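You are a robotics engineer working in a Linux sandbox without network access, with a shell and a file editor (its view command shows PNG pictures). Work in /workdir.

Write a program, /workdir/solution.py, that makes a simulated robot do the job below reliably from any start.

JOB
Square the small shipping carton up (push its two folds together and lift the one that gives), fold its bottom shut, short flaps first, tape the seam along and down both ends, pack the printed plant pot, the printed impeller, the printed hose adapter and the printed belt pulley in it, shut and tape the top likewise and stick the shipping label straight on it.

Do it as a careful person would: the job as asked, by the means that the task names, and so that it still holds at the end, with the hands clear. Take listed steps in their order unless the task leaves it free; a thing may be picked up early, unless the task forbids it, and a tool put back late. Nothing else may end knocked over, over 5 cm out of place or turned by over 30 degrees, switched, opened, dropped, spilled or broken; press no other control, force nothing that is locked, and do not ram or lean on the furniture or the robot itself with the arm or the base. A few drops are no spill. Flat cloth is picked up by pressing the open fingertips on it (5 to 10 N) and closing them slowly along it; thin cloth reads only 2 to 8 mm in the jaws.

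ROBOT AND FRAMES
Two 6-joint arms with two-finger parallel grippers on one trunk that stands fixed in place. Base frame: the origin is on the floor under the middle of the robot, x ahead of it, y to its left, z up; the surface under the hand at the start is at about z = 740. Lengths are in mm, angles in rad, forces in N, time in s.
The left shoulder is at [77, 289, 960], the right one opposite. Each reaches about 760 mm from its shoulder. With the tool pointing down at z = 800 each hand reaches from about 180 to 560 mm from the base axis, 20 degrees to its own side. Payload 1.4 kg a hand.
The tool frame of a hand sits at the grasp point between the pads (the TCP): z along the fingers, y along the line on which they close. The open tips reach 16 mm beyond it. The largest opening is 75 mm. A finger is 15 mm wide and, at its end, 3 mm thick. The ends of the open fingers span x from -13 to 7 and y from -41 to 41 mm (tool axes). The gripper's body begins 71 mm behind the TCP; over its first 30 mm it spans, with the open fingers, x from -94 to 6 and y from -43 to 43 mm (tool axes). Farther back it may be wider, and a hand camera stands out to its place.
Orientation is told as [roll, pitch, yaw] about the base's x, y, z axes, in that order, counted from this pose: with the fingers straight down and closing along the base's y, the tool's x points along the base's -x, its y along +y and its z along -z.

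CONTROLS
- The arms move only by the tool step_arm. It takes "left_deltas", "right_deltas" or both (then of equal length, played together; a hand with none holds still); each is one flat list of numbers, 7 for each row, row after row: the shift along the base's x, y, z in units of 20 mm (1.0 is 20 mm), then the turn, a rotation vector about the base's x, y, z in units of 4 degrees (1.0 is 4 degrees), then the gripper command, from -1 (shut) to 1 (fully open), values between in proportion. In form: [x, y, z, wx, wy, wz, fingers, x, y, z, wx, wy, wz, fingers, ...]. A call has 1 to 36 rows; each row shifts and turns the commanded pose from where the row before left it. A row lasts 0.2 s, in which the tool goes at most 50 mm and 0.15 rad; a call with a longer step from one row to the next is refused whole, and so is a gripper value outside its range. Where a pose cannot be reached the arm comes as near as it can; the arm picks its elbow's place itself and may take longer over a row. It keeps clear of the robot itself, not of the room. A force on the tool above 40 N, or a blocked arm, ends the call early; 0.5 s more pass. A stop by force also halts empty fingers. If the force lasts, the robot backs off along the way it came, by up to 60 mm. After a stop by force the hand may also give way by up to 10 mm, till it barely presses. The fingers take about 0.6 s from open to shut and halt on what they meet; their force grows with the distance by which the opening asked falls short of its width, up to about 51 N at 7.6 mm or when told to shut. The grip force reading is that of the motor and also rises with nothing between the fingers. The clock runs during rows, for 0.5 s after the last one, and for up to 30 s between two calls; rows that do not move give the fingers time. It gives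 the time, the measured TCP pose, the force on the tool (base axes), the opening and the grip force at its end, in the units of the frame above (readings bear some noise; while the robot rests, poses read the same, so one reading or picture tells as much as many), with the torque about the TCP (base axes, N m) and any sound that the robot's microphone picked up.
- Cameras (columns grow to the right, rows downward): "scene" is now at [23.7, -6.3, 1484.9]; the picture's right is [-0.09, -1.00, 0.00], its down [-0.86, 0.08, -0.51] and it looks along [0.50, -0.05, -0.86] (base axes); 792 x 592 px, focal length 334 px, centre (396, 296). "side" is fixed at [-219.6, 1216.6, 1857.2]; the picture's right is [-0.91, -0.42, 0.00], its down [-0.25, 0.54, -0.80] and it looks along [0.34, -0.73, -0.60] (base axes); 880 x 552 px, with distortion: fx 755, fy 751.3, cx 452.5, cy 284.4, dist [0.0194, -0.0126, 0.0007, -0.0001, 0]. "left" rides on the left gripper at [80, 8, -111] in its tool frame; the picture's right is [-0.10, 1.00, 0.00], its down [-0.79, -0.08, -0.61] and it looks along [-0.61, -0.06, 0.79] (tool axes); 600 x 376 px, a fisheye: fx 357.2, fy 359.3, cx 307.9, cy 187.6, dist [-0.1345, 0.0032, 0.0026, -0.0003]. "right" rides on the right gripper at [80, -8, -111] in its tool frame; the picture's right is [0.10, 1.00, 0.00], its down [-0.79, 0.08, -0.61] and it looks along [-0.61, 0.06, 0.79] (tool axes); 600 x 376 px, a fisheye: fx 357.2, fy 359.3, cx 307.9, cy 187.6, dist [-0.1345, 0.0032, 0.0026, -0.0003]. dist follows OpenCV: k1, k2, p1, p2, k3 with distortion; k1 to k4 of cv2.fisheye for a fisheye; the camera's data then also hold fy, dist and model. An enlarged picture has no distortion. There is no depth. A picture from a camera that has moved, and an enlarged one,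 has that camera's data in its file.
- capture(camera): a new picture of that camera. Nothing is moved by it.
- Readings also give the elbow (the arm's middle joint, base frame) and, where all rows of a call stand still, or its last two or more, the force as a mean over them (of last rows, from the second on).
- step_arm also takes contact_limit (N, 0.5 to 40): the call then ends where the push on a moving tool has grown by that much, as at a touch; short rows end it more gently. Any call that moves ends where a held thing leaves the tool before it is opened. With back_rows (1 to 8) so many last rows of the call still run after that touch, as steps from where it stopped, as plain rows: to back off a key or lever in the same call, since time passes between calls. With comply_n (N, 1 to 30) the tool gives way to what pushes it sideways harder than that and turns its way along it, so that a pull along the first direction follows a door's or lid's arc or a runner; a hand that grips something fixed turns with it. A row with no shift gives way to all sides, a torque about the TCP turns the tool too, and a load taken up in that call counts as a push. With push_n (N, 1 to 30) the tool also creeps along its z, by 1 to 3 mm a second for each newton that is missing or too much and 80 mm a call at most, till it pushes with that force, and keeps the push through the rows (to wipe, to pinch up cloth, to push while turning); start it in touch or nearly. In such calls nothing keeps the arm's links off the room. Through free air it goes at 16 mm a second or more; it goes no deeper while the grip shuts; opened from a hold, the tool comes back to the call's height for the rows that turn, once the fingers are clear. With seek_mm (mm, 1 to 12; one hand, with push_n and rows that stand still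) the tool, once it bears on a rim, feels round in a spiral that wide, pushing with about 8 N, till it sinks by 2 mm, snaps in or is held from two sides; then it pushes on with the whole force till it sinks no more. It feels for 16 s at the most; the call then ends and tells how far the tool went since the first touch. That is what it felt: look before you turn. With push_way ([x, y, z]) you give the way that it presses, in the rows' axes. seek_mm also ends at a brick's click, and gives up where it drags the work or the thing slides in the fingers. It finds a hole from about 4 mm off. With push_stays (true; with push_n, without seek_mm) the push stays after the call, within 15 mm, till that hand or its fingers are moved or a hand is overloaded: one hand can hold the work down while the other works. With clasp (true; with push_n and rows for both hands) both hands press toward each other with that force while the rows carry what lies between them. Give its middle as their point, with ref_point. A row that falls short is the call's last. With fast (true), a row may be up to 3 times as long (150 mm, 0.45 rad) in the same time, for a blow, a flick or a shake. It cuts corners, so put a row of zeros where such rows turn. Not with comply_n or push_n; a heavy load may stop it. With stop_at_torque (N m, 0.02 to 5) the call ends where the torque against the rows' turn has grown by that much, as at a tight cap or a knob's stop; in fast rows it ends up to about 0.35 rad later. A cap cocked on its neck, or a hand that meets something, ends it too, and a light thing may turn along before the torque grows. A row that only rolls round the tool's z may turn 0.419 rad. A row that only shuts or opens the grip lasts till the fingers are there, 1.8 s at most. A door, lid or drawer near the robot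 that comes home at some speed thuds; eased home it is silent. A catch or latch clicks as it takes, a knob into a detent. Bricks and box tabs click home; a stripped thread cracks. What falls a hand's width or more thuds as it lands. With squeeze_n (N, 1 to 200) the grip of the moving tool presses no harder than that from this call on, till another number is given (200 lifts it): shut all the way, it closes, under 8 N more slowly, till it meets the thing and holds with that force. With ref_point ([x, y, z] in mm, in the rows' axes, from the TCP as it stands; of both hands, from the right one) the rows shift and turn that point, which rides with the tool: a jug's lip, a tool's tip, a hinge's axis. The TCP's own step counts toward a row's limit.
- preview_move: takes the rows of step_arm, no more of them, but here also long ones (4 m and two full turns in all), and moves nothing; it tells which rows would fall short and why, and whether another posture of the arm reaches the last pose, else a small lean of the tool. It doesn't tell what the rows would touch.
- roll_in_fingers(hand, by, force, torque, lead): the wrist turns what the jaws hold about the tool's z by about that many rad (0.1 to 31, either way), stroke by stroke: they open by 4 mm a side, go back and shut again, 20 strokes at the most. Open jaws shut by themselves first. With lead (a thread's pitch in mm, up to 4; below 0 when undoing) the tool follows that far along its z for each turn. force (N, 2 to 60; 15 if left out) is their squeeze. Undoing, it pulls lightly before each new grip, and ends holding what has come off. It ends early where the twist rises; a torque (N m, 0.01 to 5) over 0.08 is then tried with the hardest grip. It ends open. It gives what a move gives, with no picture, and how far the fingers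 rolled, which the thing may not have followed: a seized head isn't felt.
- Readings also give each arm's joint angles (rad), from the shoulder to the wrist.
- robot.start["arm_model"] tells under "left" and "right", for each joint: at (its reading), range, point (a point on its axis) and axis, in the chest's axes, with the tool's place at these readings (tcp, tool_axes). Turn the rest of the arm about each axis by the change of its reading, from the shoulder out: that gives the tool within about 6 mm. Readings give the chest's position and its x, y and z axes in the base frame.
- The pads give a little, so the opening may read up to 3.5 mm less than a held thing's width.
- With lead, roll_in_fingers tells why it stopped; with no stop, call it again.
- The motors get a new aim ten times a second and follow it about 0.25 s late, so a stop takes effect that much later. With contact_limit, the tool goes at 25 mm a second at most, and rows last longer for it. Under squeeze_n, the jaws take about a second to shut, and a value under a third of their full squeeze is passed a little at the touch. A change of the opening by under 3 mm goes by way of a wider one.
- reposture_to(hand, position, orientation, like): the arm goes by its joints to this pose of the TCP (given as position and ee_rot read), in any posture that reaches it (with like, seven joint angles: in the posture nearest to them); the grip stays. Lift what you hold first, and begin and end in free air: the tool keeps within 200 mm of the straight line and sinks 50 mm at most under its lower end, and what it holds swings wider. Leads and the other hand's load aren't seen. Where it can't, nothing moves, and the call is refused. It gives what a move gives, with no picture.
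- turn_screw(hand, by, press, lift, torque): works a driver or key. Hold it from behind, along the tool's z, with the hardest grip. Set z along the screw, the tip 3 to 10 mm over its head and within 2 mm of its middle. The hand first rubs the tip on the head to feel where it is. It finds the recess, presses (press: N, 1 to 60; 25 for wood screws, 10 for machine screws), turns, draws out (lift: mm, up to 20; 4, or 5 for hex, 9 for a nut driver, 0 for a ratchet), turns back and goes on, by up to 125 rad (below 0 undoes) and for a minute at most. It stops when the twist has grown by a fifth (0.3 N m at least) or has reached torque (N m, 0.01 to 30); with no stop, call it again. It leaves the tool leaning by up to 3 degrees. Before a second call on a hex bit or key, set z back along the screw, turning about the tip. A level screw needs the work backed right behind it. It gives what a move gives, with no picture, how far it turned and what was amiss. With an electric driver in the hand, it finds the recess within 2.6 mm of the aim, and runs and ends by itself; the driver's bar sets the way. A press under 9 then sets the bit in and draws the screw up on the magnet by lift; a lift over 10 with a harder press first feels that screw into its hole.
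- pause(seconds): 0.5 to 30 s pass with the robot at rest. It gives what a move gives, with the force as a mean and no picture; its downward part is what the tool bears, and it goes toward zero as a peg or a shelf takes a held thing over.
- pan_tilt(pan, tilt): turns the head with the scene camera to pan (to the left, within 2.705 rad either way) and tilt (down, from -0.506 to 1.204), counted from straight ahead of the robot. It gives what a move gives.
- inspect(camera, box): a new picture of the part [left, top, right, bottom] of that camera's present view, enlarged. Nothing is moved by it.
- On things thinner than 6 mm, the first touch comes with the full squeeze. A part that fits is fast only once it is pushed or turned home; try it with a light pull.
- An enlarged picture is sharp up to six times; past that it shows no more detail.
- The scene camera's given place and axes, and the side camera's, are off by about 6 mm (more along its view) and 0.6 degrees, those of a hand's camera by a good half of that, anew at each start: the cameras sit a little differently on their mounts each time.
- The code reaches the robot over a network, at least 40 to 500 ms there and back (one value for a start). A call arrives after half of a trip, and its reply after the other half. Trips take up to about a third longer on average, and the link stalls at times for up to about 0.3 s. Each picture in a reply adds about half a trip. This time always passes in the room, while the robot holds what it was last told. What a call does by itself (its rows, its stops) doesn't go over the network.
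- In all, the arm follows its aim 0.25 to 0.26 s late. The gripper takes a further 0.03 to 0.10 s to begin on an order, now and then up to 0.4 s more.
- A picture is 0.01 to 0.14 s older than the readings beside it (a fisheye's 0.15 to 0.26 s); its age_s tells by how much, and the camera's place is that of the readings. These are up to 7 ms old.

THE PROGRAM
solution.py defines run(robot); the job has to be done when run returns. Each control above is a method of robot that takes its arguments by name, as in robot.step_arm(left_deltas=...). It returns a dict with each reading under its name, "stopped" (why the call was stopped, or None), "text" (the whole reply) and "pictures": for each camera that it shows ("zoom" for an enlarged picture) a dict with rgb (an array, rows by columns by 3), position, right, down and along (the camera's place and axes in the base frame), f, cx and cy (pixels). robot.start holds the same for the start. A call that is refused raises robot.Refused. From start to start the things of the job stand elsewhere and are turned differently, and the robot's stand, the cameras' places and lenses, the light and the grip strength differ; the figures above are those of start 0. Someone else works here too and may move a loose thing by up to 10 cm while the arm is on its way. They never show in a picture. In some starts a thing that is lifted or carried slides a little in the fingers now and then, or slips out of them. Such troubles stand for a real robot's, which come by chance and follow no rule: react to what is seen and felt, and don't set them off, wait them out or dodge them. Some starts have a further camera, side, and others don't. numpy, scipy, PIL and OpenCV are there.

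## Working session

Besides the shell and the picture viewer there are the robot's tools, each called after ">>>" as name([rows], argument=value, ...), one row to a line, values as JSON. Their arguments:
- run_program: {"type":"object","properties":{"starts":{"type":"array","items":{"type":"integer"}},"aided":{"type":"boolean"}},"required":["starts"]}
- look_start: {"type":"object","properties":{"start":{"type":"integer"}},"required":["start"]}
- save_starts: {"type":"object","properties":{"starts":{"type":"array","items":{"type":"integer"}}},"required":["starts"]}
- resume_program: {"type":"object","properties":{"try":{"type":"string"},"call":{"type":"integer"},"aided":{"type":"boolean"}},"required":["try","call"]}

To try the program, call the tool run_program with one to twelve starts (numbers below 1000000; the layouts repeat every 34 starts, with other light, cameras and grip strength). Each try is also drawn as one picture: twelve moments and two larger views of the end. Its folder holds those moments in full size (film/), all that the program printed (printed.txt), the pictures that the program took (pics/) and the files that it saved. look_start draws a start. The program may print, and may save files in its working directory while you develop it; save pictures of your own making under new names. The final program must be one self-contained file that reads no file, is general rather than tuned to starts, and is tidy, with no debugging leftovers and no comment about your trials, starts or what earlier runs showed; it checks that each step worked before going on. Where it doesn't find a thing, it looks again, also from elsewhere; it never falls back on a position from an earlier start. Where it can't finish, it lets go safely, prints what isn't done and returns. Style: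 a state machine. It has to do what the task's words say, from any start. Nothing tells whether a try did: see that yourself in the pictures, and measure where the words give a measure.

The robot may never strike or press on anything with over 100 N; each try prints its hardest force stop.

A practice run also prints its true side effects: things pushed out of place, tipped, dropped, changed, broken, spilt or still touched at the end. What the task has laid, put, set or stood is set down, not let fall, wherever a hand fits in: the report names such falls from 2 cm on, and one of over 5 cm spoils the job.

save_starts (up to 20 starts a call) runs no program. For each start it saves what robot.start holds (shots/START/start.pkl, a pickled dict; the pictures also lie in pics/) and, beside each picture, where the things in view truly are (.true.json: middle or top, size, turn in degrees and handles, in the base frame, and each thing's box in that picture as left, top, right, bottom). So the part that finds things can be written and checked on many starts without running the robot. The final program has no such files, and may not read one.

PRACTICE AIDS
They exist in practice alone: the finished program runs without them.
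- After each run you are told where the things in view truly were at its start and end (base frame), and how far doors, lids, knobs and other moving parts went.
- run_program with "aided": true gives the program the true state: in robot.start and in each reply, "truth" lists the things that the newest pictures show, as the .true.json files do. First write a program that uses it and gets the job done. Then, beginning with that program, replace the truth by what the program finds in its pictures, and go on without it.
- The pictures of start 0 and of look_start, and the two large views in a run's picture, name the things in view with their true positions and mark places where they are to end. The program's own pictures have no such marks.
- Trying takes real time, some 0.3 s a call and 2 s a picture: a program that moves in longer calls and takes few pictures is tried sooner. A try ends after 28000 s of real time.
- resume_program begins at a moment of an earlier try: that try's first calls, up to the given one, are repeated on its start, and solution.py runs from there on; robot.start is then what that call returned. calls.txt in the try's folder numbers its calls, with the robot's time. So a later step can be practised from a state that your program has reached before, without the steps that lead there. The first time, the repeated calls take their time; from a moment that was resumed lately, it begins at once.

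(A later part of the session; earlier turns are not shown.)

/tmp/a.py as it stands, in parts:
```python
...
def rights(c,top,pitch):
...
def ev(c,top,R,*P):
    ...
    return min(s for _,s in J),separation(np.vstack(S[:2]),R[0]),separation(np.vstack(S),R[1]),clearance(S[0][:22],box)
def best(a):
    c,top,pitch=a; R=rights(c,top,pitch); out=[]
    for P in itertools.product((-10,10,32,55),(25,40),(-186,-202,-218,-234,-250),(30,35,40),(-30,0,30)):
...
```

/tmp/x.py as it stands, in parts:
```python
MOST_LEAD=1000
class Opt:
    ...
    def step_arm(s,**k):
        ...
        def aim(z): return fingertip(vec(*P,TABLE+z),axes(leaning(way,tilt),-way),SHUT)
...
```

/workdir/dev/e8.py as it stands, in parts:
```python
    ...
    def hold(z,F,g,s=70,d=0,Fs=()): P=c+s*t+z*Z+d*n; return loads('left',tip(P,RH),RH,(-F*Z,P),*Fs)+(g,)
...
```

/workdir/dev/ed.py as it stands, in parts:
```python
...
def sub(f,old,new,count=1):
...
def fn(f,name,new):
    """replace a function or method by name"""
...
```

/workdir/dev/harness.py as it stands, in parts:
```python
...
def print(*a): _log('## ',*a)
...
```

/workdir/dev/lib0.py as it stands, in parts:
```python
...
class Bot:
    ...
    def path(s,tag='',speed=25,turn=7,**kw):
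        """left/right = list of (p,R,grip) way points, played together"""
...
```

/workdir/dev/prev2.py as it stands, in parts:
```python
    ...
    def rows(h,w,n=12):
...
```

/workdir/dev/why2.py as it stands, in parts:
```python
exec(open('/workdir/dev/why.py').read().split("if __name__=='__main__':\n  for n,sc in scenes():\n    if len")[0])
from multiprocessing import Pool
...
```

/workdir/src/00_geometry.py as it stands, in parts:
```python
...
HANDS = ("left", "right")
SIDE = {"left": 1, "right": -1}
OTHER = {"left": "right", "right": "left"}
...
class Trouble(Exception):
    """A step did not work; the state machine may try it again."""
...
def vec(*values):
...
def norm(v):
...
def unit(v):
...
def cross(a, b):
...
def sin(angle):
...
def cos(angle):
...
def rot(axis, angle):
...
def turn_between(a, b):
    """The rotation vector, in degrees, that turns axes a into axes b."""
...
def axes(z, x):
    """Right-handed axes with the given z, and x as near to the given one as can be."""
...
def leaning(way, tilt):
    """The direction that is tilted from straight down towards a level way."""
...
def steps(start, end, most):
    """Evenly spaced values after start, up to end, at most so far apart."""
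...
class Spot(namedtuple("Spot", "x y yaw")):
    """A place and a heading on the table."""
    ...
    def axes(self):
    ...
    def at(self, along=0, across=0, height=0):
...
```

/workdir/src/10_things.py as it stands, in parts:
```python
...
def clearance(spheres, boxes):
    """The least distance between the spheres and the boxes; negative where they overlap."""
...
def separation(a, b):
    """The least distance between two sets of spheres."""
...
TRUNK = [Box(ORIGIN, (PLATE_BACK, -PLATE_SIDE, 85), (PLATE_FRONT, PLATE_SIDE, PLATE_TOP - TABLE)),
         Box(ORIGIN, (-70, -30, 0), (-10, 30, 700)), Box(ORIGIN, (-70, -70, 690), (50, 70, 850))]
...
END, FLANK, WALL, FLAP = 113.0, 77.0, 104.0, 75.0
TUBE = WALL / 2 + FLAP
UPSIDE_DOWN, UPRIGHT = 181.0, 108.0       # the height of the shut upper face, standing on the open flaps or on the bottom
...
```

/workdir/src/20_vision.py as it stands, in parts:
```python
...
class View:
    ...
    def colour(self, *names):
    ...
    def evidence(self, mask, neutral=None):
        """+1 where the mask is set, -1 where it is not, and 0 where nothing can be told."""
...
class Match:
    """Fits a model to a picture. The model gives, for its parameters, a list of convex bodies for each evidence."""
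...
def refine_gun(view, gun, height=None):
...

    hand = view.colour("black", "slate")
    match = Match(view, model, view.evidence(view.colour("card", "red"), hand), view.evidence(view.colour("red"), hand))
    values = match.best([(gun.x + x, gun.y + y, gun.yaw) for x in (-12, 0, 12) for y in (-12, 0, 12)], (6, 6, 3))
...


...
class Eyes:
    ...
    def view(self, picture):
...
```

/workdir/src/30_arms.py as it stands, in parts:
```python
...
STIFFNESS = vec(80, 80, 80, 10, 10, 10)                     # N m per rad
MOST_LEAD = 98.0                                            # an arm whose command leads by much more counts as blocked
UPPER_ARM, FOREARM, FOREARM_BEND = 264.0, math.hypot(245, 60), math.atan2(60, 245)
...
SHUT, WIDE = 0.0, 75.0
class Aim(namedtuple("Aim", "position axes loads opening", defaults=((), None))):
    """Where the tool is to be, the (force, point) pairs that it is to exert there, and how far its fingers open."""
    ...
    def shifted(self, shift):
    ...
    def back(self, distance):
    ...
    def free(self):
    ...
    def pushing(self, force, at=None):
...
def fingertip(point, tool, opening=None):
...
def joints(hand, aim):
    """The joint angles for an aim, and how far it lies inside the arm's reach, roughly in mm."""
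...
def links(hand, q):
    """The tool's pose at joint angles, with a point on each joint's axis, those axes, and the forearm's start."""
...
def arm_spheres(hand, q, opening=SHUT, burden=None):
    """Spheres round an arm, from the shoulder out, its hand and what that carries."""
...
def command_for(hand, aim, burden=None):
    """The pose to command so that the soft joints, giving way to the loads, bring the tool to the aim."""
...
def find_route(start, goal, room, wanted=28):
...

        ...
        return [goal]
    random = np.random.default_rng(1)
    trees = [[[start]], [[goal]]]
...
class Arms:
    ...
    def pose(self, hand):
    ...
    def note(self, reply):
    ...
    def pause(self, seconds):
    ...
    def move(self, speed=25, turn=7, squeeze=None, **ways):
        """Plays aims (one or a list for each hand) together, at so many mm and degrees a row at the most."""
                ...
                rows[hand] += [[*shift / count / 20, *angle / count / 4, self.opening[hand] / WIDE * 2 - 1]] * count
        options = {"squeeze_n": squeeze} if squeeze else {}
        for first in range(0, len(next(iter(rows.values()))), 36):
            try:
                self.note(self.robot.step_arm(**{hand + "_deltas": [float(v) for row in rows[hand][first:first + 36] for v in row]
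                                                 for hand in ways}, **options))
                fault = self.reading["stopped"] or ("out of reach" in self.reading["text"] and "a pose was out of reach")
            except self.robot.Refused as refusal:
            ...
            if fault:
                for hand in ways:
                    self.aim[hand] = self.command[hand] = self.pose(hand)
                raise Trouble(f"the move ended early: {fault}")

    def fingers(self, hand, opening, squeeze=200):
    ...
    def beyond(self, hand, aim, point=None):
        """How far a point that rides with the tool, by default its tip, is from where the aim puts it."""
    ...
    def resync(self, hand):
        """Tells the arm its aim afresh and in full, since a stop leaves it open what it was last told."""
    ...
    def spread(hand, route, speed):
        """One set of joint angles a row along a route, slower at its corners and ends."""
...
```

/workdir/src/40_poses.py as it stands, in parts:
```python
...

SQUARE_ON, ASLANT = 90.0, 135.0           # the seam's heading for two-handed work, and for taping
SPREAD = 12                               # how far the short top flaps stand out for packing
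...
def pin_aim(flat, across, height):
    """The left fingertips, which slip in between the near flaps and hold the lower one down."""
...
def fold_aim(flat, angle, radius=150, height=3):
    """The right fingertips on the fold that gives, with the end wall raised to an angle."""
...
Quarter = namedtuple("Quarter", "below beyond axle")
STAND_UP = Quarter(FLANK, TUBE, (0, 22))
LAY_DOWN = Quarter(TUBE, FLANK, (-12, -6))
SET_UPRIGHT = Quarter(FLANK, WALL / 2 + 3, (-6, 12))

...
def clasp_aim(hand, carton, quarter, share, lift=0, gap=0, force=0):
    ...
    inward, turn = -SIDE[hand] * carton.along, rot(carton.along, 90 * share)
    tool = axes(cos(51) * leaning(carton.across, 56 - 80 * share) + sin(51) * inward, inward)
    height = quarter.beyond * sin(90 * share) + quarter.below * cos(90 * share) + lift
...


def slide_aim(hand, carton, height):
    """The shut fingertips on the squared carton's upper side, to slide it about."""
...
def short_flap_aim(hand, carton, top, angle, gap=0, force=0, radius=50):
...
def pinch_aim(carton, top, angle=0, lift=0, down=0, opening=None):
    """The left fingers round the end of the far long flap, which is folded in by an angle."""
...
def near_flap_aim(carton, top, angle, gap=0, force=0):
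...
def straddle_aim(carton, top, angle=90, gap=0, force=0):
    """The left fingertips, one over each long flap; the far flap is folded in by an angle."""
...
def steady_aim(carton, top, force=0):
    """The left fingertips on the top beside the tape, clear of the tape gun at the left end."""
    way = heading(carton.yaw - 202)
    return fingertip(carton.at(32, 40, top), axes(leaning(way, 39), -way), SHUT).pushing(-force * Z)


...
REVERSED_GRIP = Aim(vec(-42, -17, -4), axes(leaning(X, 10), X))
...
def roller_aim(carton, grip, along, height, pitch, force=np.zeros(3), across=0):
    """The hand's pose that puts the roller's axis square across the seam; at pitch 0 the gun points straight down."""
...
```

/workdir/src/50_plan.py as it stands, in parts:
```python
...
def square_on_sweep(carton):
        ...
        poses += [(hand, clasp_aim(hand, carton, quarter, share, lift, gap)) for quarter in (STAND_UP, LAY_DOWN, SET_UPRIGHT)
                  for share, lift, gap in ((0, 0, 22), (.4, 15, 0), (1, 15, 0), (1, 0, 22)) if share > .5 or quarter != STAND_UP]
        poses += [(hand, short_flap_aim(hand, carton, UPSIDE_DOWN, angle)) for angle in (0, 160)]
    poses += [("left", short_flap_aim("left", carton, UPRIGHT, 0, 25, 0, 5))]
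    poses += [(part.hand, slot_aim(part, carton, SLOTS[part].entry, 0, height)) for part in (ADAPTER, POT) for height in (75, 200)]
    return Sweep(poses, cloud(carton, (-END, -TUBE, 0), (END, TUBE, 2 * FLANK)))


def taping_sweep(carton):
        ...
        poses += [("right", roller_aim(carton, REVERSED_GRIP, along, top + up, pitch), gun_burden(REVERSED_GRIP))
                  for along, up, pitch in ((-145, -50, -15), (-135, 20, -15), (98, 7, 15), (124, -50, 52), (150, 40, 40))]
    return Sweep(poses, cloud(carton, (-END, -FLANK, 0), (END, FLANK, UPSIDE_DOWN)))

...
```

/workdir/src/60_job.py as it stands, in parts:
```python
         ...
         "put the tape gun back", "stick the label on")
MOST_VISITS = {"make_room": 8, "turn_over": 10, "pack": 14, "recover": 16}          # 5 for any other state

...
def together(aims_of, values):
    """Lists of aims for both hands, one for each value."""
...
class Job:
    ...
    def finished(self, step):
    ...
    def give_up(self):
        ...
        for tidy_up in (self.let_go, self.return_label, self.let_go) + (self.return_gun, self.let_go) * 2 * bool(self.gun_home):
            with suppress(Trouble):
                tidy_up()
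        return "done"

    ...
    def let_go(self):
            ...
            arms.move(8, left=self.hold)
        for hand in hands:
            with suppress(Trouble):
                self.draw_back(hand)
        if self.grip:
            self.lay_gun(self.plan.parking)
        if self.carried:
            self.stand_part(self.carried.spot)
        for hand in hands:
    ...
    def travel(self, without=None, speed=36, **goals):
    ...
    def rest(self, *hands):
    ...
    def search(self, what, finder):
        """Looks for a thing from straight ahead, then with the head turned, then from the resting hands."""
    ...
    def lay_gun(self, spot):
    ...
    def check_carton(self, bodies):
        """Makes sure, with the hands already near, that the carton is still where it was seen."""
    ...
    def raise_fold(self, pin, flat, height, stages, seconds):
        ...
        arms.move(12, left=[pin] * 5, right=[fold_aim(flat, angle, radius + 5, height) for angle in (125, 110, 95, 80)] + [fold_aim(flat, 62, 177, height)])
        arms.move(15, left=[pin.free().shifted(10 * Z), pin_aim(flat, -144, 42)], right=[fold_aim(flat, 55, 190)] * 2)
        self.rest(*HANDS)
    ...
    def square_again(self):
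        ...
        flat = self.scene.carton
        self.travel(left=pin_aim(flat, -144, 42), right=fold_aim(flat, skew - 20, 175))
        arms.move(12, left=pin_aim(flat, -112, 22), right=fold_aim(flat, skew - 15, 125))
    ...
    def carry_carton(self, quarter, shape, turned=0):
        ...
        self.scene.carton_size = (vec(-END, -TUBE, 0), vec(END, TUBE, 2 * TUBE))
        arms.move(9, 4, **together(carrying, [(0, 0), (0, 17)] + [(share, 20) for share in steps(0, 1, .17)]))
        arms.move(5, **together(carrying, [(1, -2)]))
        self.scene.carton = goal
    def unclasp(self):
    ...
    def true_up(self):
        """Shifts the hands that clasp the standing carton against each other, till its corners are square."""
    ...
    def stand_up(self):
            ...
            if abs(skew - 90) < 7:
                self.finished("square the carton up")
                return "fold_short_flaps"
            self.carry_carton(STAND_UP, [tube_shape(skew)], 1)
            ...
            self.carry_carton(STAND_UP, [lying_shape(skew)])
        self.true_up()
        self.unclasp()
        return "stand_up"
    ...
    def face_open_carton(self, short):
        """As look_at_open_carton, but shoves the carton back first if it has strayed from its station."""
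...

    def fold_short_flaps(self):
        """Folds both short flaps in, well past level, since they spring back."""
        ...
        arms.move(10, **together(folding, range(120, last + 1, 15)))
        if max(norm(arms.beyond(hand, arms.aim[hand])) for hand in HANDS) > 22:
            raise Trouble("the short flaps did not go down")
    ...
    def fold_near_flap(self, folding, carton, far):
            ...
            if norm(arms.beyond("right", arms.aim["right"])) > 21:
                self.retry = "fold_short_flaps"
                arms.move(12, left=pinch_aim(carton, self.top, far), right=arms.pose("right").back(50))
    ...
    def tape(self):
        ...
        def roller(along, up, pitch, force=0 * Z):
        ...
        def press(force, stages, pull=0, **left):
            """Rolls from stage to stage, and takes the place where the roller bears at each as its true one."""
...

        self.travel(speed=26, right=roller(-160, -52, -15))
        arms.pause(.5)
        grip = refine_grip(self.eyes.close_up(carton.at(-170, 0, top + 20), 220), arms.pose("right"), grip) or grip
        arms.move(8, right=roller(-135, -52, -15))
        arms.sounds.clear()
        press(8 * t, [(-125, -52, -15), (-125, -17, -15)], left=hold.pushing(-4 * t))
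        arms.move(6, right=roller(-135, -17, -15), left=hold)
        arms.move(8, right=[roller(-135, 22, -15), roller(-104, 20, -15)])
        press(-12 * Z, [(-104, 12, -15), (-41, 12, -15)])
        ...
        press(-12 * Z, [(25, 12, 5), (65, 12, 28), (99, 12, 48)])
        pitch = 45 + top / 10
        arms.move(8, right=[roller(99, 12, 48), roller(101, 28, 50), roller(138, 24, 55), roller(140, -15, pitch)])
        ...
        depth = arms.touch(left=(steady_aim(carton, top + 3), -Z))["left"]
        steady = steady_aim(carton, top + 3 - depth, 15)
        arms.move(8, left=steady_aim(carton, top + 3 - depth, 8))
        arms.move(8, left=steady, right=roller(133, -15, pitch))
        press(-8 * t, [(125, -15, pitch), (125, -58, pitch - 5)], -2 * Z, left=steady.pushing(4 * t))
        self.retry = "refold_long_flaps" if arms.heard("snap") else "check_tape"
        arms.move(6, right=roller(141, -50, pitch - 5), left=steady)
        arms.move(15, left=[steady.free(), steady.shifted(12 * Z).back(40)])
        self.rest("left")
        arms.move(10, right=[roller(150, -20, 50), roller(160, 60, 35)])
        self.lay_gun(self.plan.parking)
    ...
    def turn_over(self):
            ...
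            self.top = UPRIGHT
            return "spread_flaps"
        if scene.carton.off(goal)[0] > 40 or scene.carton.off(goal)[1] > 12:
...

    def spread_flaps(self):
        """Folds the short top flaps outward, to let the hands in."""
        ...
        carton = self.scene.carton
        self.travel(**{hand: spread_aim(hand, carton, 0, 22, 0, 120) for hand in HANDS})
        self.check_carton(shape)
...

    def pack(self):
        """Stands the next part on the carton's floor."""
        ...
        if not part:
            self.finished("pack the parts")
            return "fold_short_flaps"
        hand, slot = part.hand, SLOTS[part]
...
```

```bash
cd /workdir; cat >> /tmp/a.py <<'E'
E
python3 - <<'E'
s=open('/tmp/a.py').read(); s=s[:s.index('def best(a)')]
s+='''
def rs(hand,aims,b=None):
    r=[(joints(hand,a),joints(hand,command_for(hand,a,b))) for a in aims]
    return min(min(x[0][1],x[1][1]) for x in r),np.vstack([arm_spheres(hand,x[0][0],a.opening or (20 if b else 0),b) for x,a in zip(r,aims)]),np.vstack([arm_spheres(hand,x[1][0],a.opening or 0) for x,a in zip(r,aims)])
for c in [Spot(x,y,w) for x,y in ((446,-80),(476,-60),(446,-110)) for w in (131,135,140,145,150,158)]:
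  o='%s'%(tuple(c),)
  for top in (181,108):
    p=45+top/10+4
    R=rights(c,top,p); e=ev(c,top,R,32,40,-202,39,15)
    w1=rs('right',[roller_aim(c,REVERSED_GRIP,al,top+up,pt,F) for al,up,pt,F in ((-160,-52,-15,0*Z),(-125,-52,-15,8*c.along),(-135,22,-15,0*Z),(-104,12,-15,-12*Z),(-41,12,-15,-12*Z))],B)
    tp=rs('right',[roller_aim(c,REVERSED_GRIP,al,top+up,pt,-12*Z) for al,up,pt in ((25,12,5),(65,12,28),(99,12,48))],B)
    st=rs('left',[straddle_aim(c,top).pushing(-20*Z),straddle_aim(c,top,35,8)])
    pi=rs('left',[pinch_aim(c,top,a,0,5) for a in (0,35,64)]); nf=rs('right',[near_flap_aim(c,top,a,g,f) for a,g,f in ((0,40,0),(20,0,5.5),(90,0,10))])
    sl=min(joints(h,slide_aim(h,c,top+30))[1] for h in HANDS)
    o+=' || w1 %d/%d tp %d w2 %d/%d sdy %d s%d/%d str %d s%d pin %d/%d nf %d/%d s%d sl %d'%(w1[0],clearance(w1[2],TRUNK),tp[0],R[2],R[4],e[0],e[1],e[2],st[0],separation(w1[2],st[2]),pi[0],clearance(pi[2],TRUNK),nf[0],clearance(nf[2],TRUNK),separation(pi[2],nf[2]),sl)
  print(o)
'''
open('/tmp/b.py','w').write(s)
E
python3 /tmp/b.py; grep -h -A1 "^== tape" runs/087*/log.txt runs/091*/log.txt | grep fit_ | cut -c20-40 | tr '\n' ' '
```

```text
(446, -80, 131) || w1 97/79 tp 169 w2 100/54 sdy 86 s26/19 str 61 s127 pin 124/76 nf 83/75 s111 sl 95 || w1 101/76 tp 130 w2 89/33 sdy 118 s13/45 str 97 s126 pin 63/26 nf 113/74 s111 sl 130
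(446, -80, 135) || w1 81/77 tp 162 w2 109/48 sdy 94 s26/37 str 64 s127 pin 131/74 nf 75/74 s110 sl 90 || w1 89/74 tp 121 w2 76/32 sdy 126 s13/57 str 100 s126 pin 71/23 nf 105/73 s109 sl 125
(446, -80, 140) || w1 61/75 tp 142 w2 104/39 sdy 102 s26/62 str 66 s128 pin 143/71 nf 64/73 s109 sl 85 || w1 76/72 tp 105 w2 60/24 sdy 133 s13/59 str 103 s127 pin 86/21 nf 94/71 s108 sl 119
(446, -80, 145) || w1 41/71 tp 125 w2 94/31 sdy 109 s26/84 str 67 s130 pin 130/70 nf 54/71 s108 sl 79 || w1 62/69 tp 85 w2 44/18 sdy 140 s13/61 str 104 s128 pin 104/20 nf 83/70 s106 sl 113
(446, -80, 150) || w1 21/67 tp 109 w2 70/31 sdy 114 s26/86 str 67 s131 pin 107/71 nf 43/69 s107 sl 74 || w1 50/65 tp 67 w2 30/15 sdy 144 s13/64 str 103 s129 pin 107/22 nf 71/68 s104 sl 108
(446, -80, 158) || w1 -11/51 tp 90 w2 33/48 sdy 118 s26/90 str 64 s133 pin 75/70 nf 27/65 s101 sl 66 || w1 17/57 tp 42 w2 4/16 sdy 149 s13/68 str 100 s131 pin 75/23 nf 54/65 s103 sl 99
(476, -60, 131) || w1 76/76 tp 176 w2 113/72 sdy 72 s23/0 str 51 s126 pin 121/79 nf 53/71 s111 sl 66 || w1 111/74 tp 155 w2 97/36 sdy 103 s13/32 str 86 s125 pin 61/46 nf 81/69 s111 sl 98
(476, -60, 135) || w1 59/74 tp 174 w2 119/67 sdy 80 s26/17 str 55 s126 pin 127/79 nf 45/69 s111 sl 61 || w1 93/71 tp 145 w2 83/37 sdy 111 s13/48 str 90 s125 pin 68/42 nf 72/68 s110 sl 93
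(476, -60, 140) || w1 39/71 tp 162 w2 106/61 sdy 89 s26/41 str 58 s127 pin 136/79 nf 34/67 s109 sl 55 || w1 71/68 tp 127 w2 66/37 sdy 120 s13/55 str 93 s126 pin 79/39 nf 61/66 s108 sl 87
(476, -60, 145) || w1 18/66 tp 143 w2 94/58 sdy 97 s26/68 str 60 s129 pin 148/78 nf 24/64 s109 sl 50 || w1 49/64 tp 106 w2 50/38 sdy 127 s13/56 str 95 s127 pin 94/38 nf 50/64 s107 sl 82
(476, -60, 150) || w1 0/58 tp 126 w2 85/53 sdy 103 s26/82 str 60 s130 pin 125/77 nf 13/60 s108 sl 50 || w1 27/59 tp 87 w2 34/38 sdy 133 s13/59 str 96 s128 pin 113/38 nf 39/61 s105 sl 81
(476, -60, 158) || w1 -35/50 tp 105 w2 50/65 sdy 109 s26/85 str 59 s132 pin 90/76 nf -26/49 s79 sl 48 || w1 -8/44 tp 61 w2 9/39 sdy 139 s13/62 str 94 s130 pin 90/43 nf 21/56 s104 sl 79
(446, -110, 131) || w1 87/78 tp 157 w2 101/56 sdy 73 s26/27 str 45 s128 pin 134/77 nf 88/76 s111 sl 90 || w1 87/76 tp 113 w2 75/33 sdy 102 s13/57 str 80 s127 pin 78/28 nf 118/74 s111 sl 125
(446, -110, 135) || w1 76/77 tp 142 w2 107/49 sdy 80 s26/47 str 47 s128 pin 142/74 nf 79/75 s110 sl 90 || w1 76/74 tp 104 w2 63/31 sdy 109 s13/59 str 82 s127 pin 88/25 nf 110/73 s110 sl 125
(446, -110, 140) || w1 56/74 tp 124 w2 97/39 sdy 87 s26/74 str 49 s130 pin 146/71 nf 69/74 s109 sl 90 || w1 63/71 tp 84 w2 48/23 sdy 116 s13/61 str 84 s128 pin 103/22 nf 99/72 s108 sl 125
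(446, -110, 145) || w1 36/71 tp 108 w2 72/37 sdy 93 s26/86 str 49 s131 pin 123/70 nf 59/72 s108 sl 87 || w1 51/68 tp 66 w2 33/17 sdy 122 s13/64 str 84 s129 pin 122/22 nf 88/70 s106 sl 122
(446, -110, 150) || w1 16/66 tp 95 w2 48/37 sdy 97 s26/89 str 48 s132 pin 101/71 nf 48/70 s107 sl 82 || w1 39/65 tp 49 w2 19/14 sdy 126 s13/66 str 83 s130 pin 101/23 nf 77/69 s105 sl 117
(446, -110, 158) || w1 -17/52 tp 80 w2 12/49 sdy 100 s26/92 str 44 s135 pin 70/70 nf 27/67 s89 sl 75 || w1 11/55 tp 28 w2 -7/16 sdy 129 s13/70 str 79 s132 pin 70/24 nf 59/66 s103 sl 109
6 469,-85,134 [] q0.9 3 474,-85,129 [] q0.9 3 435,-73,137 [] q0.9 0 436,-77,138 [] q0.9 6 439,-79,138 [] q0.9 4 443,-83,138 [] q0.9 0 448,-86,139 [] q0.9 5 469,-53,140 [] q0.9 9 474,-57,141 [] q0.9 3 478,-61,142 [] q0.9 7 480,-63,144 [] q0.9 1 482,-66,145 [] q0.9 7 477,-47,138 [] q0.9 6 479,-52,139 [] q0.9 6 487,-54,139 [] q0.9 4 491,-59,139 [] q0.9 2 496,-64,138 [] q0.9 1 499,-67,138 [] q0.9 9 501,-69,139 [] q0.9 0 447,-82,137 [] q0.9 6 446,-82,137 [] q0.9 3 457,-80,135 [] q0.9 2 451,-95,132 [] q0.9 6 451,-80,131 [] q0.9 6 432,-83,135 [] q0.9 2 435,-86,136 [] q0.9 7 441,-92,137 [] q0.9 6 432,-79,134 [] q0.9 1 438,-86,136 [] q0.9 5 446,-93,138 [] q0.9 5 443,-77,134 [] q0.9 
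```

```bash
cd /workdir; sed -n '/^def refine_grip/,/^def part_match/p' src/20_vision.py; f(){ grep -v "resync" | sed 's/ in [0-9,-]*//; s/ w[0-9][0-9.]*//g; s/ [bflr][btw]=.*//' | cut -c1-190; };  awk '/^== tape/{n++} n==1' runs/091_start10/log.txt | f | grep -v "reach_rou" | sed -n '8,19p'; cat > /tmp/a.py <<'E'
import re,glob
for d in sorted(glob.glob('/workdir/runs/087_*')+glob.glob('/workdir/runs/09[01]_*')+glob.glob('/workdir/runs/08[89]_*')):
    L=open(d+'/log.txt').read().split('\n')
    for i,l in enumerate(L):
        if l.startswith('== tape call'):
            j=next((k for k in range(i+1,len(L)) if L[k].startswith('==')),len(L)); o=''
            for l in L[i:j]:
                if 'refine_grip' in l: o+=l.split('#')[1][3:].replace(' ','')
                if 'heard' in l and o: o+=' '+('SNAP' if 'snap' in l else 'r'*l.count('rip'))
                m=re.search(r'tape:\d+ pre.*\|r \S+ e(\S+),(\S+),(\S+) F',l)
                if m: o+=' %d/%d'%(round((-int(m[1])+int(m[2]))*.707),int(m[3]))
            print(d[14:].replace('_start','_'),o)
E
python3 /tmp/a.py
```

```text
def refine_grip(view, tool, grip):
    """How the gun leans sideways in a hand, from where its roll and its tape show, or None where they do not."""
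    def model(v):
        turn = tool.axes @ (rot(Y, v[0]) @ rot(Z, v[1]) @ grip.axes).T
        return [[tool.position + (body - grip.position) @ turn.T for body in (GUN_ROLL, GUN_TAPE)]]

    view.seen[:] = 1
    match = Match(view, model, view.evidence(view.colour("orange", "red"), view.colour("black", "slate", "brown", "pink")))
    values = match.best([(lean, pitch) for lean in (-6, 0, 6) for pitch in (-6, 0, 6)], (3, 3))
    return grip._replace(axes=rot(Y, values[0]) @ grip.axes) if match.quality(values) > .8 else None


def part_match(view, part, mask):
#220 415s take_gun:321 tak |r 540,-426,825 e1,0,-2 F0,0,-5
#222 426s tape:669 tra |r 625,-257,1042 e-2,3,7 F1,0,-2
   > refine_grip #224 [ 0.  -7.3  0. ]
#225 428s tape:672 tap |r 608,-241,1034 e-3,1,1 F-10,3,-7
   ! heard: rip
#226 432s tape:674 pre |l 397,-40,923 e2,4,1 F0,1,21 |r 597,-231,1034 e-12,6,4 F5,-8,-3
#227 433s tape:674 pre |l 397,-40,923 e2,4,1 F-3,3,21 |r 593,-227,1035 e-3,-1,2 F11,-9,-3
#228 435s tape:674 pre |l 392,-34,923 e-3,10,1 F-4,5,22 |r 591,-223,1060 e-8,2,-6 F4,-5,-6
#229 436s tape:674 pre |l 389,-30,922 e-6,14,0 F-3,4,22 |r 585,-219,1067 e-7,1,0 F10,-8,-2
#230 439s tape:675 tap |l 395,-37,921 e0,8,-1 F1,0,20 |r 593,-224,1076 e6,-4,6 F-4,0,-5
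#231 441s tape:676 tap |r 570,-199,1109 e-1,0,4 F7,-1,-1
#232 445s tape:677 pre |r 568,-204,1079 e-12,-8,-16 F-1,0,4
087_13 [0.0.90.] r -8/6 1/6 r 8/-1 5/5 r -4/-10 -4/-1 rr -13/1 rrr -8/8 -6/0 rr -4/8 -4/0 rr -4/6 r -20/5 r -4/2 r 0/11 SNAP
087_13 [0.1.70.] r -10/5 -1/5 5/-3 r 1/-12 1/-1 r -13/1 rrr -5/4 rr -1/4 rr 1/3 r -5/0 SNAP -1/6 SNAP
087_2 [0.-3.90.] r 2/6 r 0/1 r -3/-9 -3/-1 rr -19/0 rrrr -8/0 rr -4/2 rr -8/2 r 0/0
087_2 [0.-6.40.] r 1/5 r 0/-2 r -2/-4 rr -18/0 rrrr -8/1 rr -2/3 rr -4/3 r 0/0
087_2 [0.-1.20.] r 1/4 r 0/-3 r -3/-9 -2/-1 rr -18/0 rrrr -9/0 rr -4/1 rr -6/2 r 0/0
087_2 [0.-5.70.] r 1/5 r 0/-3 r -6/-10 -5/-1 rr -21/0 rrr -11/0 rr -5/1 rr -8/2 r 0/0
087_2 [0.-1.40.] r 1/3 r 0/-2 r -2/-9 -3/-1 rr -19/0 rrrr -9/0 rr -7/1 rr -6/1 r 0/0
087_2 
087_22 [0.-0.40.] 4/2 r 1/-4 r -3/1 rr -16/2 rrr -9/6 r -8/0 rr -4/3 rr 0/0 r 0/0
087_22 [0.1.60.] 4/4 r 1/-3 r -3/1 rr -14/2 rrr -11/6 r -8/0 rr -2/4 rr -1/0 r 0/0
087_22 [0.1.90.] r 4/5 r 1/-3 r -6/0 rr -14/2 rrr -9/6 r -8/0 rr -5/4 rr -2/0 r 0/0
087_22 [0.1.20.] 4/3 r 1/-4 r -4/0 rr -16/1 rrr -11/6 -10/0 rrr -5/4 rr -2/0 r 0/0
087_22 [0.0.60.] 4/3 r 1/-2 r r -4/0 rr -15/2 rrr -11/6 r -9/1 rr -7/4 r -5/1 r 0/0
087_22 
087_5 [0.-1.70.] r 2/5 r 1/0 r -3/-5 rr -20/0 rrrr -6/2 rr -2/2 rr -2/0 r 0/0
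087_5 [0.0.70.] r 1/4 r 0/-2 r -2/-5 rr -16/-1 rrrr -7/3 rr -2/1 rr -1/0 r -8/7 -1/4 r 0/13 SNAP
087_5 [0.-0.80.] r -1/4 r 1/-1 r -1/-4 rr -13/0 rrrr -5/1 rr 1/1 rr -1/0 0/0
087_5 [0.2.40.] r 0/3 r 1/-2 r -4/-6 -4/-1 r -17/0 SNAP -9/2 rr -6/1 rr -5/0 r 0/0
087_5 [0.0.90.] r 1/3 r 0/-4 r -4/-6 -4/0 rr -19/0 rrrr -10/2 rr -3/1 rr -3/0 r 0/0
087_5 [0.2.60.] r -1/3 r 0/-4 r -5/-6 -4/-1 rr -18/0 rrrr -8/2 rr -6/1 rr -5/-1 r 0/0
087_5 [0.2.50.] r -1/4 r 1/-4 r r -4/-6 rr -20/0 rrr -11/2 rrr -8/1 r -7/0 r r 0/0
087_5 
087_9 [0.1.60.] -2/6 1/-3
087_9 [0.-0.60.] -3/4 r 0/-3 r -6/1 -18/2 SNAP -11/10 -8/0 rr -3/5 rr -2/-1 r -4/3 r 1/8 SNAP
091_0 [0.1.60.] r 16/3 1/1 r 2/-6 3/-12 1/-1 rr -23/-1 rrrr -13/-3 rrr 0/0
091_10 [0.-7.30.] r 13/4 1/2 7/-6 6/0 3/-16 1/-1 SNAP -23/-2 rrrr -11/-1 rrr -10/6 -9/5 -16/8 -22/5
091_11 [0.-6.0.] r 7/6 1/4 r 1/-4 r r -5/-3 r -25/0 rrrr -12/3 rrr -5/2 r -8/0
091_2 [0.-7.30.] rr 4/5 r 0/-3 r -2/-10 -1/-1 r -28/0 rrrr -11/1 rr -6/3 rr -6/2 r 0/0
091_2 [0.-1.0.] rr 1/5 r 1/-3 r -3/-11 -4/-1 r -28/0 rrrr -13/0 rrr -6/2 r -9/1 r r 0/0
091_2 [0.-1.20.] r 1/4 r 0/-4 r -3/-9 -4/-1 r -25/0 rrr -11/0 rr -4/1 rr -6/2 r -8/5 0/0
091_4 [0.0.50.] r 5/5 r 1/-3 r -1/-15 -2/-2 r -23/1 rrrr -10/1 rrr -8/2 r -7/1 r 0/0
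091_4 [0.1.10.] r 6/5 r 1/-4 r -1/-15 -1/-1 r -21/1 rr -11/1 rrr -6/2 r -6/1 r 0/0
091_4 [0.0.30.] r 6/4 r 1/-3 r -1/-15 -1/-1 r -23/1 rrrr -12/1 rrr -5/2 r -7/1 r 0/0
091_8 [0.-0.70.] r 4/8 r 1/0 r -6/-8 -6/0 r -23/1 rrrr -13/4 rrr -6/3 r -8/0 r -8/4 -3/3 r -1/9 SNAP
```

```bash
cd /workdir; cat dev/ed.py; cat > /tmp/e.py <<'E'
import sys; sys.path.insert(0,'/workdir/dev'); from ed import *
# lead cap and bear
sub('30_arms','MOST_LEAD = 98.0                                            # an arm whose command leads by much more counts as blocked',
 'MOST_LEAD = (40.0, 3.0)                                     # mm, and mm per N: an arm whose command leads by much more counts as blocked')
fn('30_arms','command_for','''def command_for(hand, aim, burden=None, limited=True):
    """The pose to command so that the soft joints, giving way to the loads, bring the tool to the aim."""
    loads = aim.loads + (((burden.weight * Z, aim.position + aim.axes @ burden.centre),) if burden else ())
    if not loads:
        return aim
    q = joints(hand, aim)[0]
    nominal, points, turns, _ = links(hand, q)
    give = sum((np.cross(at - points, force) * turns).sum(1) for force, at in loads) / 1000 / STIFFNESS
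    excess = norm(links(hand, q + give)[0].position - nominal.position) - MOST_LEAD[1] * norm(sum(force for force, _ in loads))
    bent = links(hand, q + give * (MOST_LEAD[0] / max(excess, MOST_LEAD[0]) if limited else 1))[0]
    return Aim(aim.position + bent.position - nominal.position, bent.axes)
''')
sub('30_arms','''        options = {"squeeze_n": squeeze} if squeeze else {}
        for first in range(0, len(next(iter(rows.values()))), 36):
            try:
                self.note(self.robot.step_arm(**{hand + "_deltas": [float(v) for row in rows[hand][first:first + 36] for v in row]
                                                 for hand in ways}, **options))
''','''        self.play(rows, **({"squeeze_n": squeeze} if squeeze else {}))

    def play(self, rows, **options):
        for first in range(0, len(next(iter(rows.values()))), 36):
            try:
                self.note(self.robot.step_arm(**{hand + "_deltas": [float(v) for row in rows[hand][first:first + 36] for v in row]
                                                 for hand in rows}, **options))
''')
sub('30_arms','''                for hand in ways:
                    self.aim[hand] = self.command[hand] = self.pose(hand)
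                raise Trouble(f"the move ended early: {fault}")
''','''                for hand in rows:
                    self.aim[hand] = self.command[hand] = self.pose(hand)
                raise Trouble(f"the move ended early: {fault}")

    def bear(self, hand, aim):
        """Presses with the shut fingers harder than a plain move may: the arm creeps on by itself. It needs a resync afterwards."""
        self.move(8, **{hand: aim})
        before, after = self.command[hand], command_for(hand, aim, limited=False)
        if norm(after.position - before.position) > 10:
            way, self.command[hand] = unit(after.position - before.position), after
            self.play({hand: [[0, 0, 0, *turn_between(before.axes, after.axes) / 24 / 4, -1]] * 24},
                      push_n=float(sum(force for force, _ in aim.loads) @ way), push_way=way.tolist())
''')
sub('30_arms','np.random.default_rng(1)','np.random.default_rng()')
# clasp
sub('40_poses','SQUARE_ON, ASLANT = 90.0, 135.0 ','SQUARE_ON, ASLANT = 90.0, 139.0 ')
sub('40_poses','STAND_UP = Quarter(FLANK, TUBE, (0, 22))','STAND_UP = Quarter(FLANK, TUBE, (0, 14))')
sub('40_poses','(FLANK, WALL / 2 + 3, (-6, 12))','(FLANK, WALL / 2 + 3, (-17, 13))')
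sub('40_poses','axes(cos(51) * leaning(carton.across, 56 - 80 * share) + sin(51) * inward, inward)','axes(cos(58) * leaning(carton.across, 65 - 90 * share) + sin(58) * inward, inward)')
sub('50_plan','((0, 0, 22), (.4, 15, 0), (1, 15, 0), (1, 0, 22))','((0, 0, 22), (.4, 25, 0), (1, 25, 0), (1, 0, 22))')
sub('60_job','[(0, 0), (0, 17)] + [(share, 20) for share in steps(0, 1, .17)]','[(0, 0), (0, 26)] + [(share, 32) for share in steps(0, 1, .17)]')
sub('60_job','together(carrying, [(1, -2)])','together(carrying, [(1, -5)])')
sub('60_job','''        self.true_up()
        self.unclasp()''','''        with suppress(Trouble):
            self.true_up()
        self.unclasp()''')
sub('60_job','self.travel(left=pin_aim(flat, -144, 42), right=fold_aim(flat, skew - 20, 175))','self.travel(left=pin_aim(flat, -130, 48), right=fold_aim(flat, skew - 20, 175))')
sub('60_job','pin_aim(flat, -144, 42)], right','pin_aim(flat, -134, 48)], right')
# short flaps
sub('50_plan','''        poses += [(hand, short_flap_aim(hand, carton, UPSIDE_DOWN, angle)) for angle in (0, 160)]
    poses += [("left", short_flap_aim("left", carton, UPRIGHT, 0, 25, 0, 5))]
''','''        poses += [(hand, short_flap_aim(hand, carton, UPSIDE_DOWN, angle)) for angle in (0, 160)]
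        poses += [(hand, brace_aim(hand, carton, UPRIGHT, 25))]
''')
fn('40_poses','spread_aim','''def brace_aim(hand, carton, top, gap=0):
    """The fingertips on an end wall, just under its flap."""
    return short_flap_aim(hand, carton, top, 0, gap, 0, -4)


def spread_aim(hand, carton, long, angle, gap=0, force=0, radius=55):
    """The shut fingertips inside a long or a short top flap, which is folded out by an angle."""
    side = SIDE[hand] * carton.along
    out, hinge = (SIDE[hand] * carton.across, 74.5) if long else (side, 108.5)
    way, tilt = (unit(.4 * carton.across - side), 28) if long else (carton.across, 12)
    up_the_flap, onto_the_flap = cos(angle) * Z + sin(angle) * out, cos(angle) * out - sin(angle) * Z
    point = carton.at(0, 0, UPRIGHT - 7) + hinge * out + radius * up_the_flap - (6 + gap) * onto_the_flap
    return fingertip(point, axes(leaning(way, tilt), -way), SHUT).pushing(force * onto_the_flap)
''')
s=open('/workdir/src/60_job.py').read()
a=s.index('    def fold_short_flaps(self):'); b=s.index('        if max(norm(arms.beyond(hand, arms.aim[hand])) for hand in HANDS) > 22:')
s=s[:a]+'''    def crease_short_flaps(self):
        """Folds the short flaps half way, one at a time, while the other hand keeps the light carton from sliding."""
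        arms, top = self.arms, self.top
        first = 0 if top == UPSIDE_DOWN else -15
        shape, _, _ = self.face_open_carton(first)
        carton = self.scene.carton
        self.travel(**{hand: short_flap_aim(hand, carton, top, first, 35) for hand in HANDS})
        self.check_carton(shape)
        for hand, other in OTHER.items():
            arms.move(15, **{other: [brace_aim(other, carton, top, 22), brace_aim(other, carton, top)],
                             hand: [short_flap_aim(hand, carton, top, first, gap) for gap in (30, 15)]})
            for angles in (range(first, 46, 15), (60, 75, 90, 105)):
                arms.move(10, **{hand: [short_flap_aim(hand, carton, top, angle, 0, 1.5 + angle / 66) for angle in angles]})
                if norm(arms.beyond(hand, arms.aim[hand])) > 25:
                    self.retry = "spread_long_flaps" if top == UPRIGHT else self.retry
                    raise Trouble("a short flap did not give")
            arms.move(15, **{other: [brace_aim(other, carton, top, 22)] * 3,
                             hand: [short_flap_aim(hand, carton, top, *stage) for stage in ((70,), (35, 12), (0, 35))]})
        return "fold_short_flaps"

    def fold_short_flaps(self):
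        """Folds both short flaps in, well past level, since they spring back."""
        arms, carton, top, last, self.retry = self.arms, self.scene.carton, self.top, 165, "crease_short_flaps"
        arms.move(15, **together(lambda hand, angle: short_flap_aim(hand, carton, top, angle, 20), (0, 25)))
        arms.move(10, **together(lambda hand, angle: short_flap_aim(hand, carton, top, angle, 0, angle / 41), range(45, last + 1, 15)))
'''+s[b:]
a=s.index('    def spread_flaps(self):'); b=s.index('    def pack(self):')
s=s[:a]+'''    def spread(self, long, short):
        """Folds the long or the short top flaps outward; the short ones stand at an angle to begin with."""
        arms = self.arms
        shape, _, _ = self.face_open_carton(short)
        carton = self.scene.carton

        def spreading(hand, stage):
            return spread_aim(hand, carton, long, *stage)

        self.travel(**{hand: spreading(hand, (0, 22, 0, 120)) for hand in HANDS})
        self.check_carton(shape)
        arms.move(12, **together(spreading, [(0, 22)]))
        arms.move(8, **together(spreading, [(angle, 0, (1.5 if long else 1) * (.8 + angle / 12)) for angle in (0, 12, 24, 33 if long else 36)]))
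        arms.pause(4)
        arms.move(12, **together(spreading, [(20,), (5,), (0, 10, 0, 120)]))
        self.scene.carton_size = (vec(-END - 20, -FLANK - 12, 0), vec(END + 20, FLANK + 12, UPRIGHT + FLAP))
        self.rest(*HANDS)

    def spread_long_flaps(self):
        """Long flaps that lean inward would catch the short ones."""
        self.spread(True, -SPREAD if self.packed else 0)
        return "pack" if self.packed else "spread_short_flaps"

    def spread_short_flaps(self):
        """This lets the hands in."""
        self.spread(False, 0)
        return "pack"

'''+s[b:]
s=s.replace('return "spread_flaps"','return "spread_long_flaps"')
s=s.replace('''                self.finished("square the carton up")
                return "fold_short_flaps"''','''                self.finished("square the carton up")
                return "crease_short_flaps"''').replace('''            self.finished("pack the parts")
            return "fold_short_flaps"''','''            self.finished("pack the parts")
            return "crease_short_flaps"''').replace('self.retry = "fold_short_flaps"','self.retry = "crease_short_flaps"')
open('/workdir/src/60_job.py','w').write(s)
# tape
sub('40_poses','''    return fingertip(carton.at(32, 40, top), axes(leaning(way, 39), -way), SHUT).pushing(-force * Z)''','''    return fingertip(carton.at(32, 40, top), axes(leaning(way, 38), -way) @ rot(Z, 12), SHUT).pushing(force * (carton.along / 6 - Z))''')
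sub('60_job','roller(-160, -52, -15)','roller(-160, -56, -15)')
sub('60_job','roller(-135, -52, -15)','roller(-135, -56, -15)')
sub('60_job','press(8 * t, [(-125, -52, -15), (-125, -17, -15)], left=hold.pushing(-4 * t))','press(9 * t, [(-125, -56, -15), (-125, -21, -15)], left=hold.pushing(-2 * t))')
sub('60_job','arms.move(6, right=roller(-135, -17, -15), left=hold)','arms.move(6, right=roller(-135, -21, -15), left=hold)')
sub('60_job','roller(-135, 22, -15), roller(-104, 20, -15)','roller(-135, 19, -15), roller(-104, 19, -15)')
sub('60_job','pitch = 45 + top / 10','pitch = 48 + top / 10')
sub('60_job','''        steady = steady_aim(carton, top + 3 - depth, 15)
        arms.move(8, left=steady_aim(carton, top + 3 - depth, 8))
        arms.move(8, left=steady, right=roller(133, -15, pitch))
        press(-8 * t, [(125, -15, pitch), (125, -58, pitch - 5)], -2 * Z, left=steady.pushing(4 * t))
''','''        steady = steady_aim(carton, top + 3 - depth, 18)
        arms.bear("left", steady)
        press(-8 * t, [(125, -15, pitch), (125, -58, pitch - 5)], -2 * Z)
''')
sub('60_job','''        arms.move(6, right=roller(141, -50, pitch - 5), left=steady)
        arms.move(15, left=[steady.free(), steady.shifted(12 * Z).back(40)])
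        self.rest("left")
''','''        arms.move(6, right=roller(141, -50, pitch - 5))
        arms.move(12, left=[steady.free(), steady.shifted(12 * Z).back(40)])
        self.rest("left")
        arms.resync("left")
''')
sub('50_plan','((-145, -50, -15), (-135, 20, -15)','((-145, -56, -15), (-135, 20, -15)')
# gun fit
sub('20_vision','''    match = Match(view, model, view.evidence(view.colour("card", "red"), hand), view.evidence(view.colour("red"), hand))''',
'''    match = Match(view, model, view.evidence(view.colour("card"), hand | view.colour("red")), view.evidence(view.colour("red"), hand))''')
# letting go
sub('60_job','''        if self.grip:
            self.lay_gun(self.plan.parking)
        if self.carried:''','''        for hand in hands:
            with suppress(Trouble):
                if not arms.burden[hand]:
                    self.rest(hand)
        if self.grip:
            self.lay_gun(self.plan.parking)
        if self.carried:''')
sub('60_job','MOST_VISITS = {"make_room": 8, ','MOST_VISITS = {"make_room": 8, "align": 10, "stand_up": 10, ')
E
python3 /tmp/e.py; grep -n "OTHER =" src/*.py; sed -i 's/s\/fold_short_flaps\/S\//s\/crease_short_flaps\/C\/;s\/spread_long_flaps\/spl\/;s\/spread_short_flaps\/sps\/;s\/fold_short_flaps\/S\//' sm; cat dev/t6.py; ./mk stand_up "$(cat dev/t6.py | head -0) _stepwise(job,1,'scene')"
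```

```text
import re,sys
def sub(f,old,new,count=1):
    p='/workdir/src/'+f.replace('.py','')+'.py'; s=open(p).read()
    assert s.count(old)>=1,(f,old[:60])
    assert count!=1 or s.count(old)==1,(f,'multiple',old[:60])
    open(p,'w').write(s.replace(old,new))
def fn(f,name,new):
    """replace a function or method by name"""
    p='/workdir/src/'+f.replace('.py','')+'.py'; s=open(p).read()
    m=re.search(r'^( *)def '+name+r'\(',s,re.M); ind=m.group(1)
    e=re.compile(r'\n+(?= {0,%d}[^ \n])'%len(ind)).search(s,s.index('\n',m.end()))
    end=e.start() if e else len(s.rstrip('\n'))
    open(p,'w').write(s[:m.start()]+new.strip('\n')+s[end:])
src/00_geometry.py:18:OTHER = {"left": "right", "right": "left"}
_t=job.arms.reading['time_s']
_MOST=job.visits['recover',job.top]+1
if _t<300:
    _fn=Job.fold_near_flap
    def _f(s,*a):
        _stepwise(s,1,'scene'); _fn(s,*a); raise SystemExit
    Job.fold_near_flap=_f
else:
    _STOP='fold_long_flaps'
    _stepwise(job,4,'scene')
08:24:17
```

```bash
cd /workdir; ./mk stand_up "_stepwise(job,2,'left')"
```

```text
08:24:34
```

>>> resume_program(try="091_start14", call=88, aided=true)

```text
start 14: the program ran to its end; ended at 213 s after 48 calls; force stops 0; side effects: none; picture: runs/097_start14/film.png
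truly, at the start (base frame, mm): small shipping carton middle [505.0, 58.0, 742.0], turned -78.0 degrees; printed plant pot middle [425.0, 374.0, 764.0], turned 14.0 degrees; small shipping carton inside top [462.0, 49.0, 818.0], turned -78.0 degrees; printed impeller middle [378.0, 241.0, 753.0], turned -127.0 degrees; printed hose adapter middle [444.0, -263.0, 759.0], turned 175.0 degrees; printed belt pulley middle [408.0, -430.0, 751.0], turned 77.0 degrees; shipping label middle [545.0, 311.0, 815.0], turned -74.0 degrees; small shipping carton back bottom flap middle [449.0, -106.0, 751.0], turned to 0.0 degrees (shut 90.0, open 0.0); small shipping carton front bottom flap middle [418.0, 41.0, 742.0], turned to 0.0 degrees (shut 90.0, open 0.0); small shipping carton left bottom flap middle [415.0, 76.0, 748.0], turned to 0.0 degrees (shut 90.0, open 0.0); small shipping carton back wall middle [536.0, -88.0, 751.0], turned to 178.0 degrees (shut 90.0, open 0.0); small shipping carton left wall middle [498.0, 93.0, 748.0], turned to 2.0 degrees (shut 90.0, open 0.0); small shipping carton back top flap middle [623.0, -70.0, 751.0], turned to 0.0 degrees (shut 90.0, open 0.0); small shipping carton left top flap middle [581.0, 110.0, 748.0], turned to 0.0 degrees (shut 90.0, open 0.0); small shipping carton front top flap middle [592.0, 76.0, 742.0], turned to 0.0 degrees (shut 90.0, open 0.0); label feeder middle [570.0, 318.0, 777.0], turned -74.0 degrees
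truly, at the end (base frame, mm): small shipping carton middle [487.0, 3.0, 742.0], turned -93.0 degrees; printed plant pot middle [425.0, 374.0, 764.0], turned 14.0 degrees; small shipping carton inside top [442.0, 6.0, 819.0], turned -93.0 degrees; printed impeller middle [389.0, 290.0, 753.0], turned -178.0 degrees; printed hose adapter middle [389.0, -322.0, 759.0], turned 121.0 degrees; printed belt pulley middle [408.0, -430.0, 751.0], turned 77.0 degrees; shipping label middle [545.0, 311.0, 815.0], turned -74.0 degrees
truly, parts that move: small shipping carton back bottom flap turns from 90 (shut) to 0 (open) degrees: 0 at the start, 0 to 0 on the way, 0 at the end; small shipping carton front bottom flap turns from 90 (shut) to 0 (open) degrees: 0 at the start, -0.1 to 0.1 on the way, -0 at the end; small shipping carton left bottom flap turns from 90 (shut) to 0 (open) degrees: 0 at the start, 0 to 0.4 on the way, 0.4 at the end; small shipping carton back wall turns from 90 (shut) to 0 (open) degrees: 178 at the start, 169.9 to 178 on the way, 178 at the end; small shipping carton left wall turns from 90 (shut) to 0 (open) degrees: 2 at the start, 2 to 10.1 on the way, 2 at the end; small shipping carton back top flap turns from 90 (shut) to 0 (open) degrees: 0 at the start, 0 to 0 on the way, 0 at the end; small shipping carton left top flap turns from 90 (shut) to 0 (open) degrees: 0 at the start, 0 to 0.4 on the way, 0.4 at the end; small shipping carton front top flap turns from 90 (shut) to 0 (open) degrees: 0 at the start, 0 to 0 on the way, 0 at the end
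```

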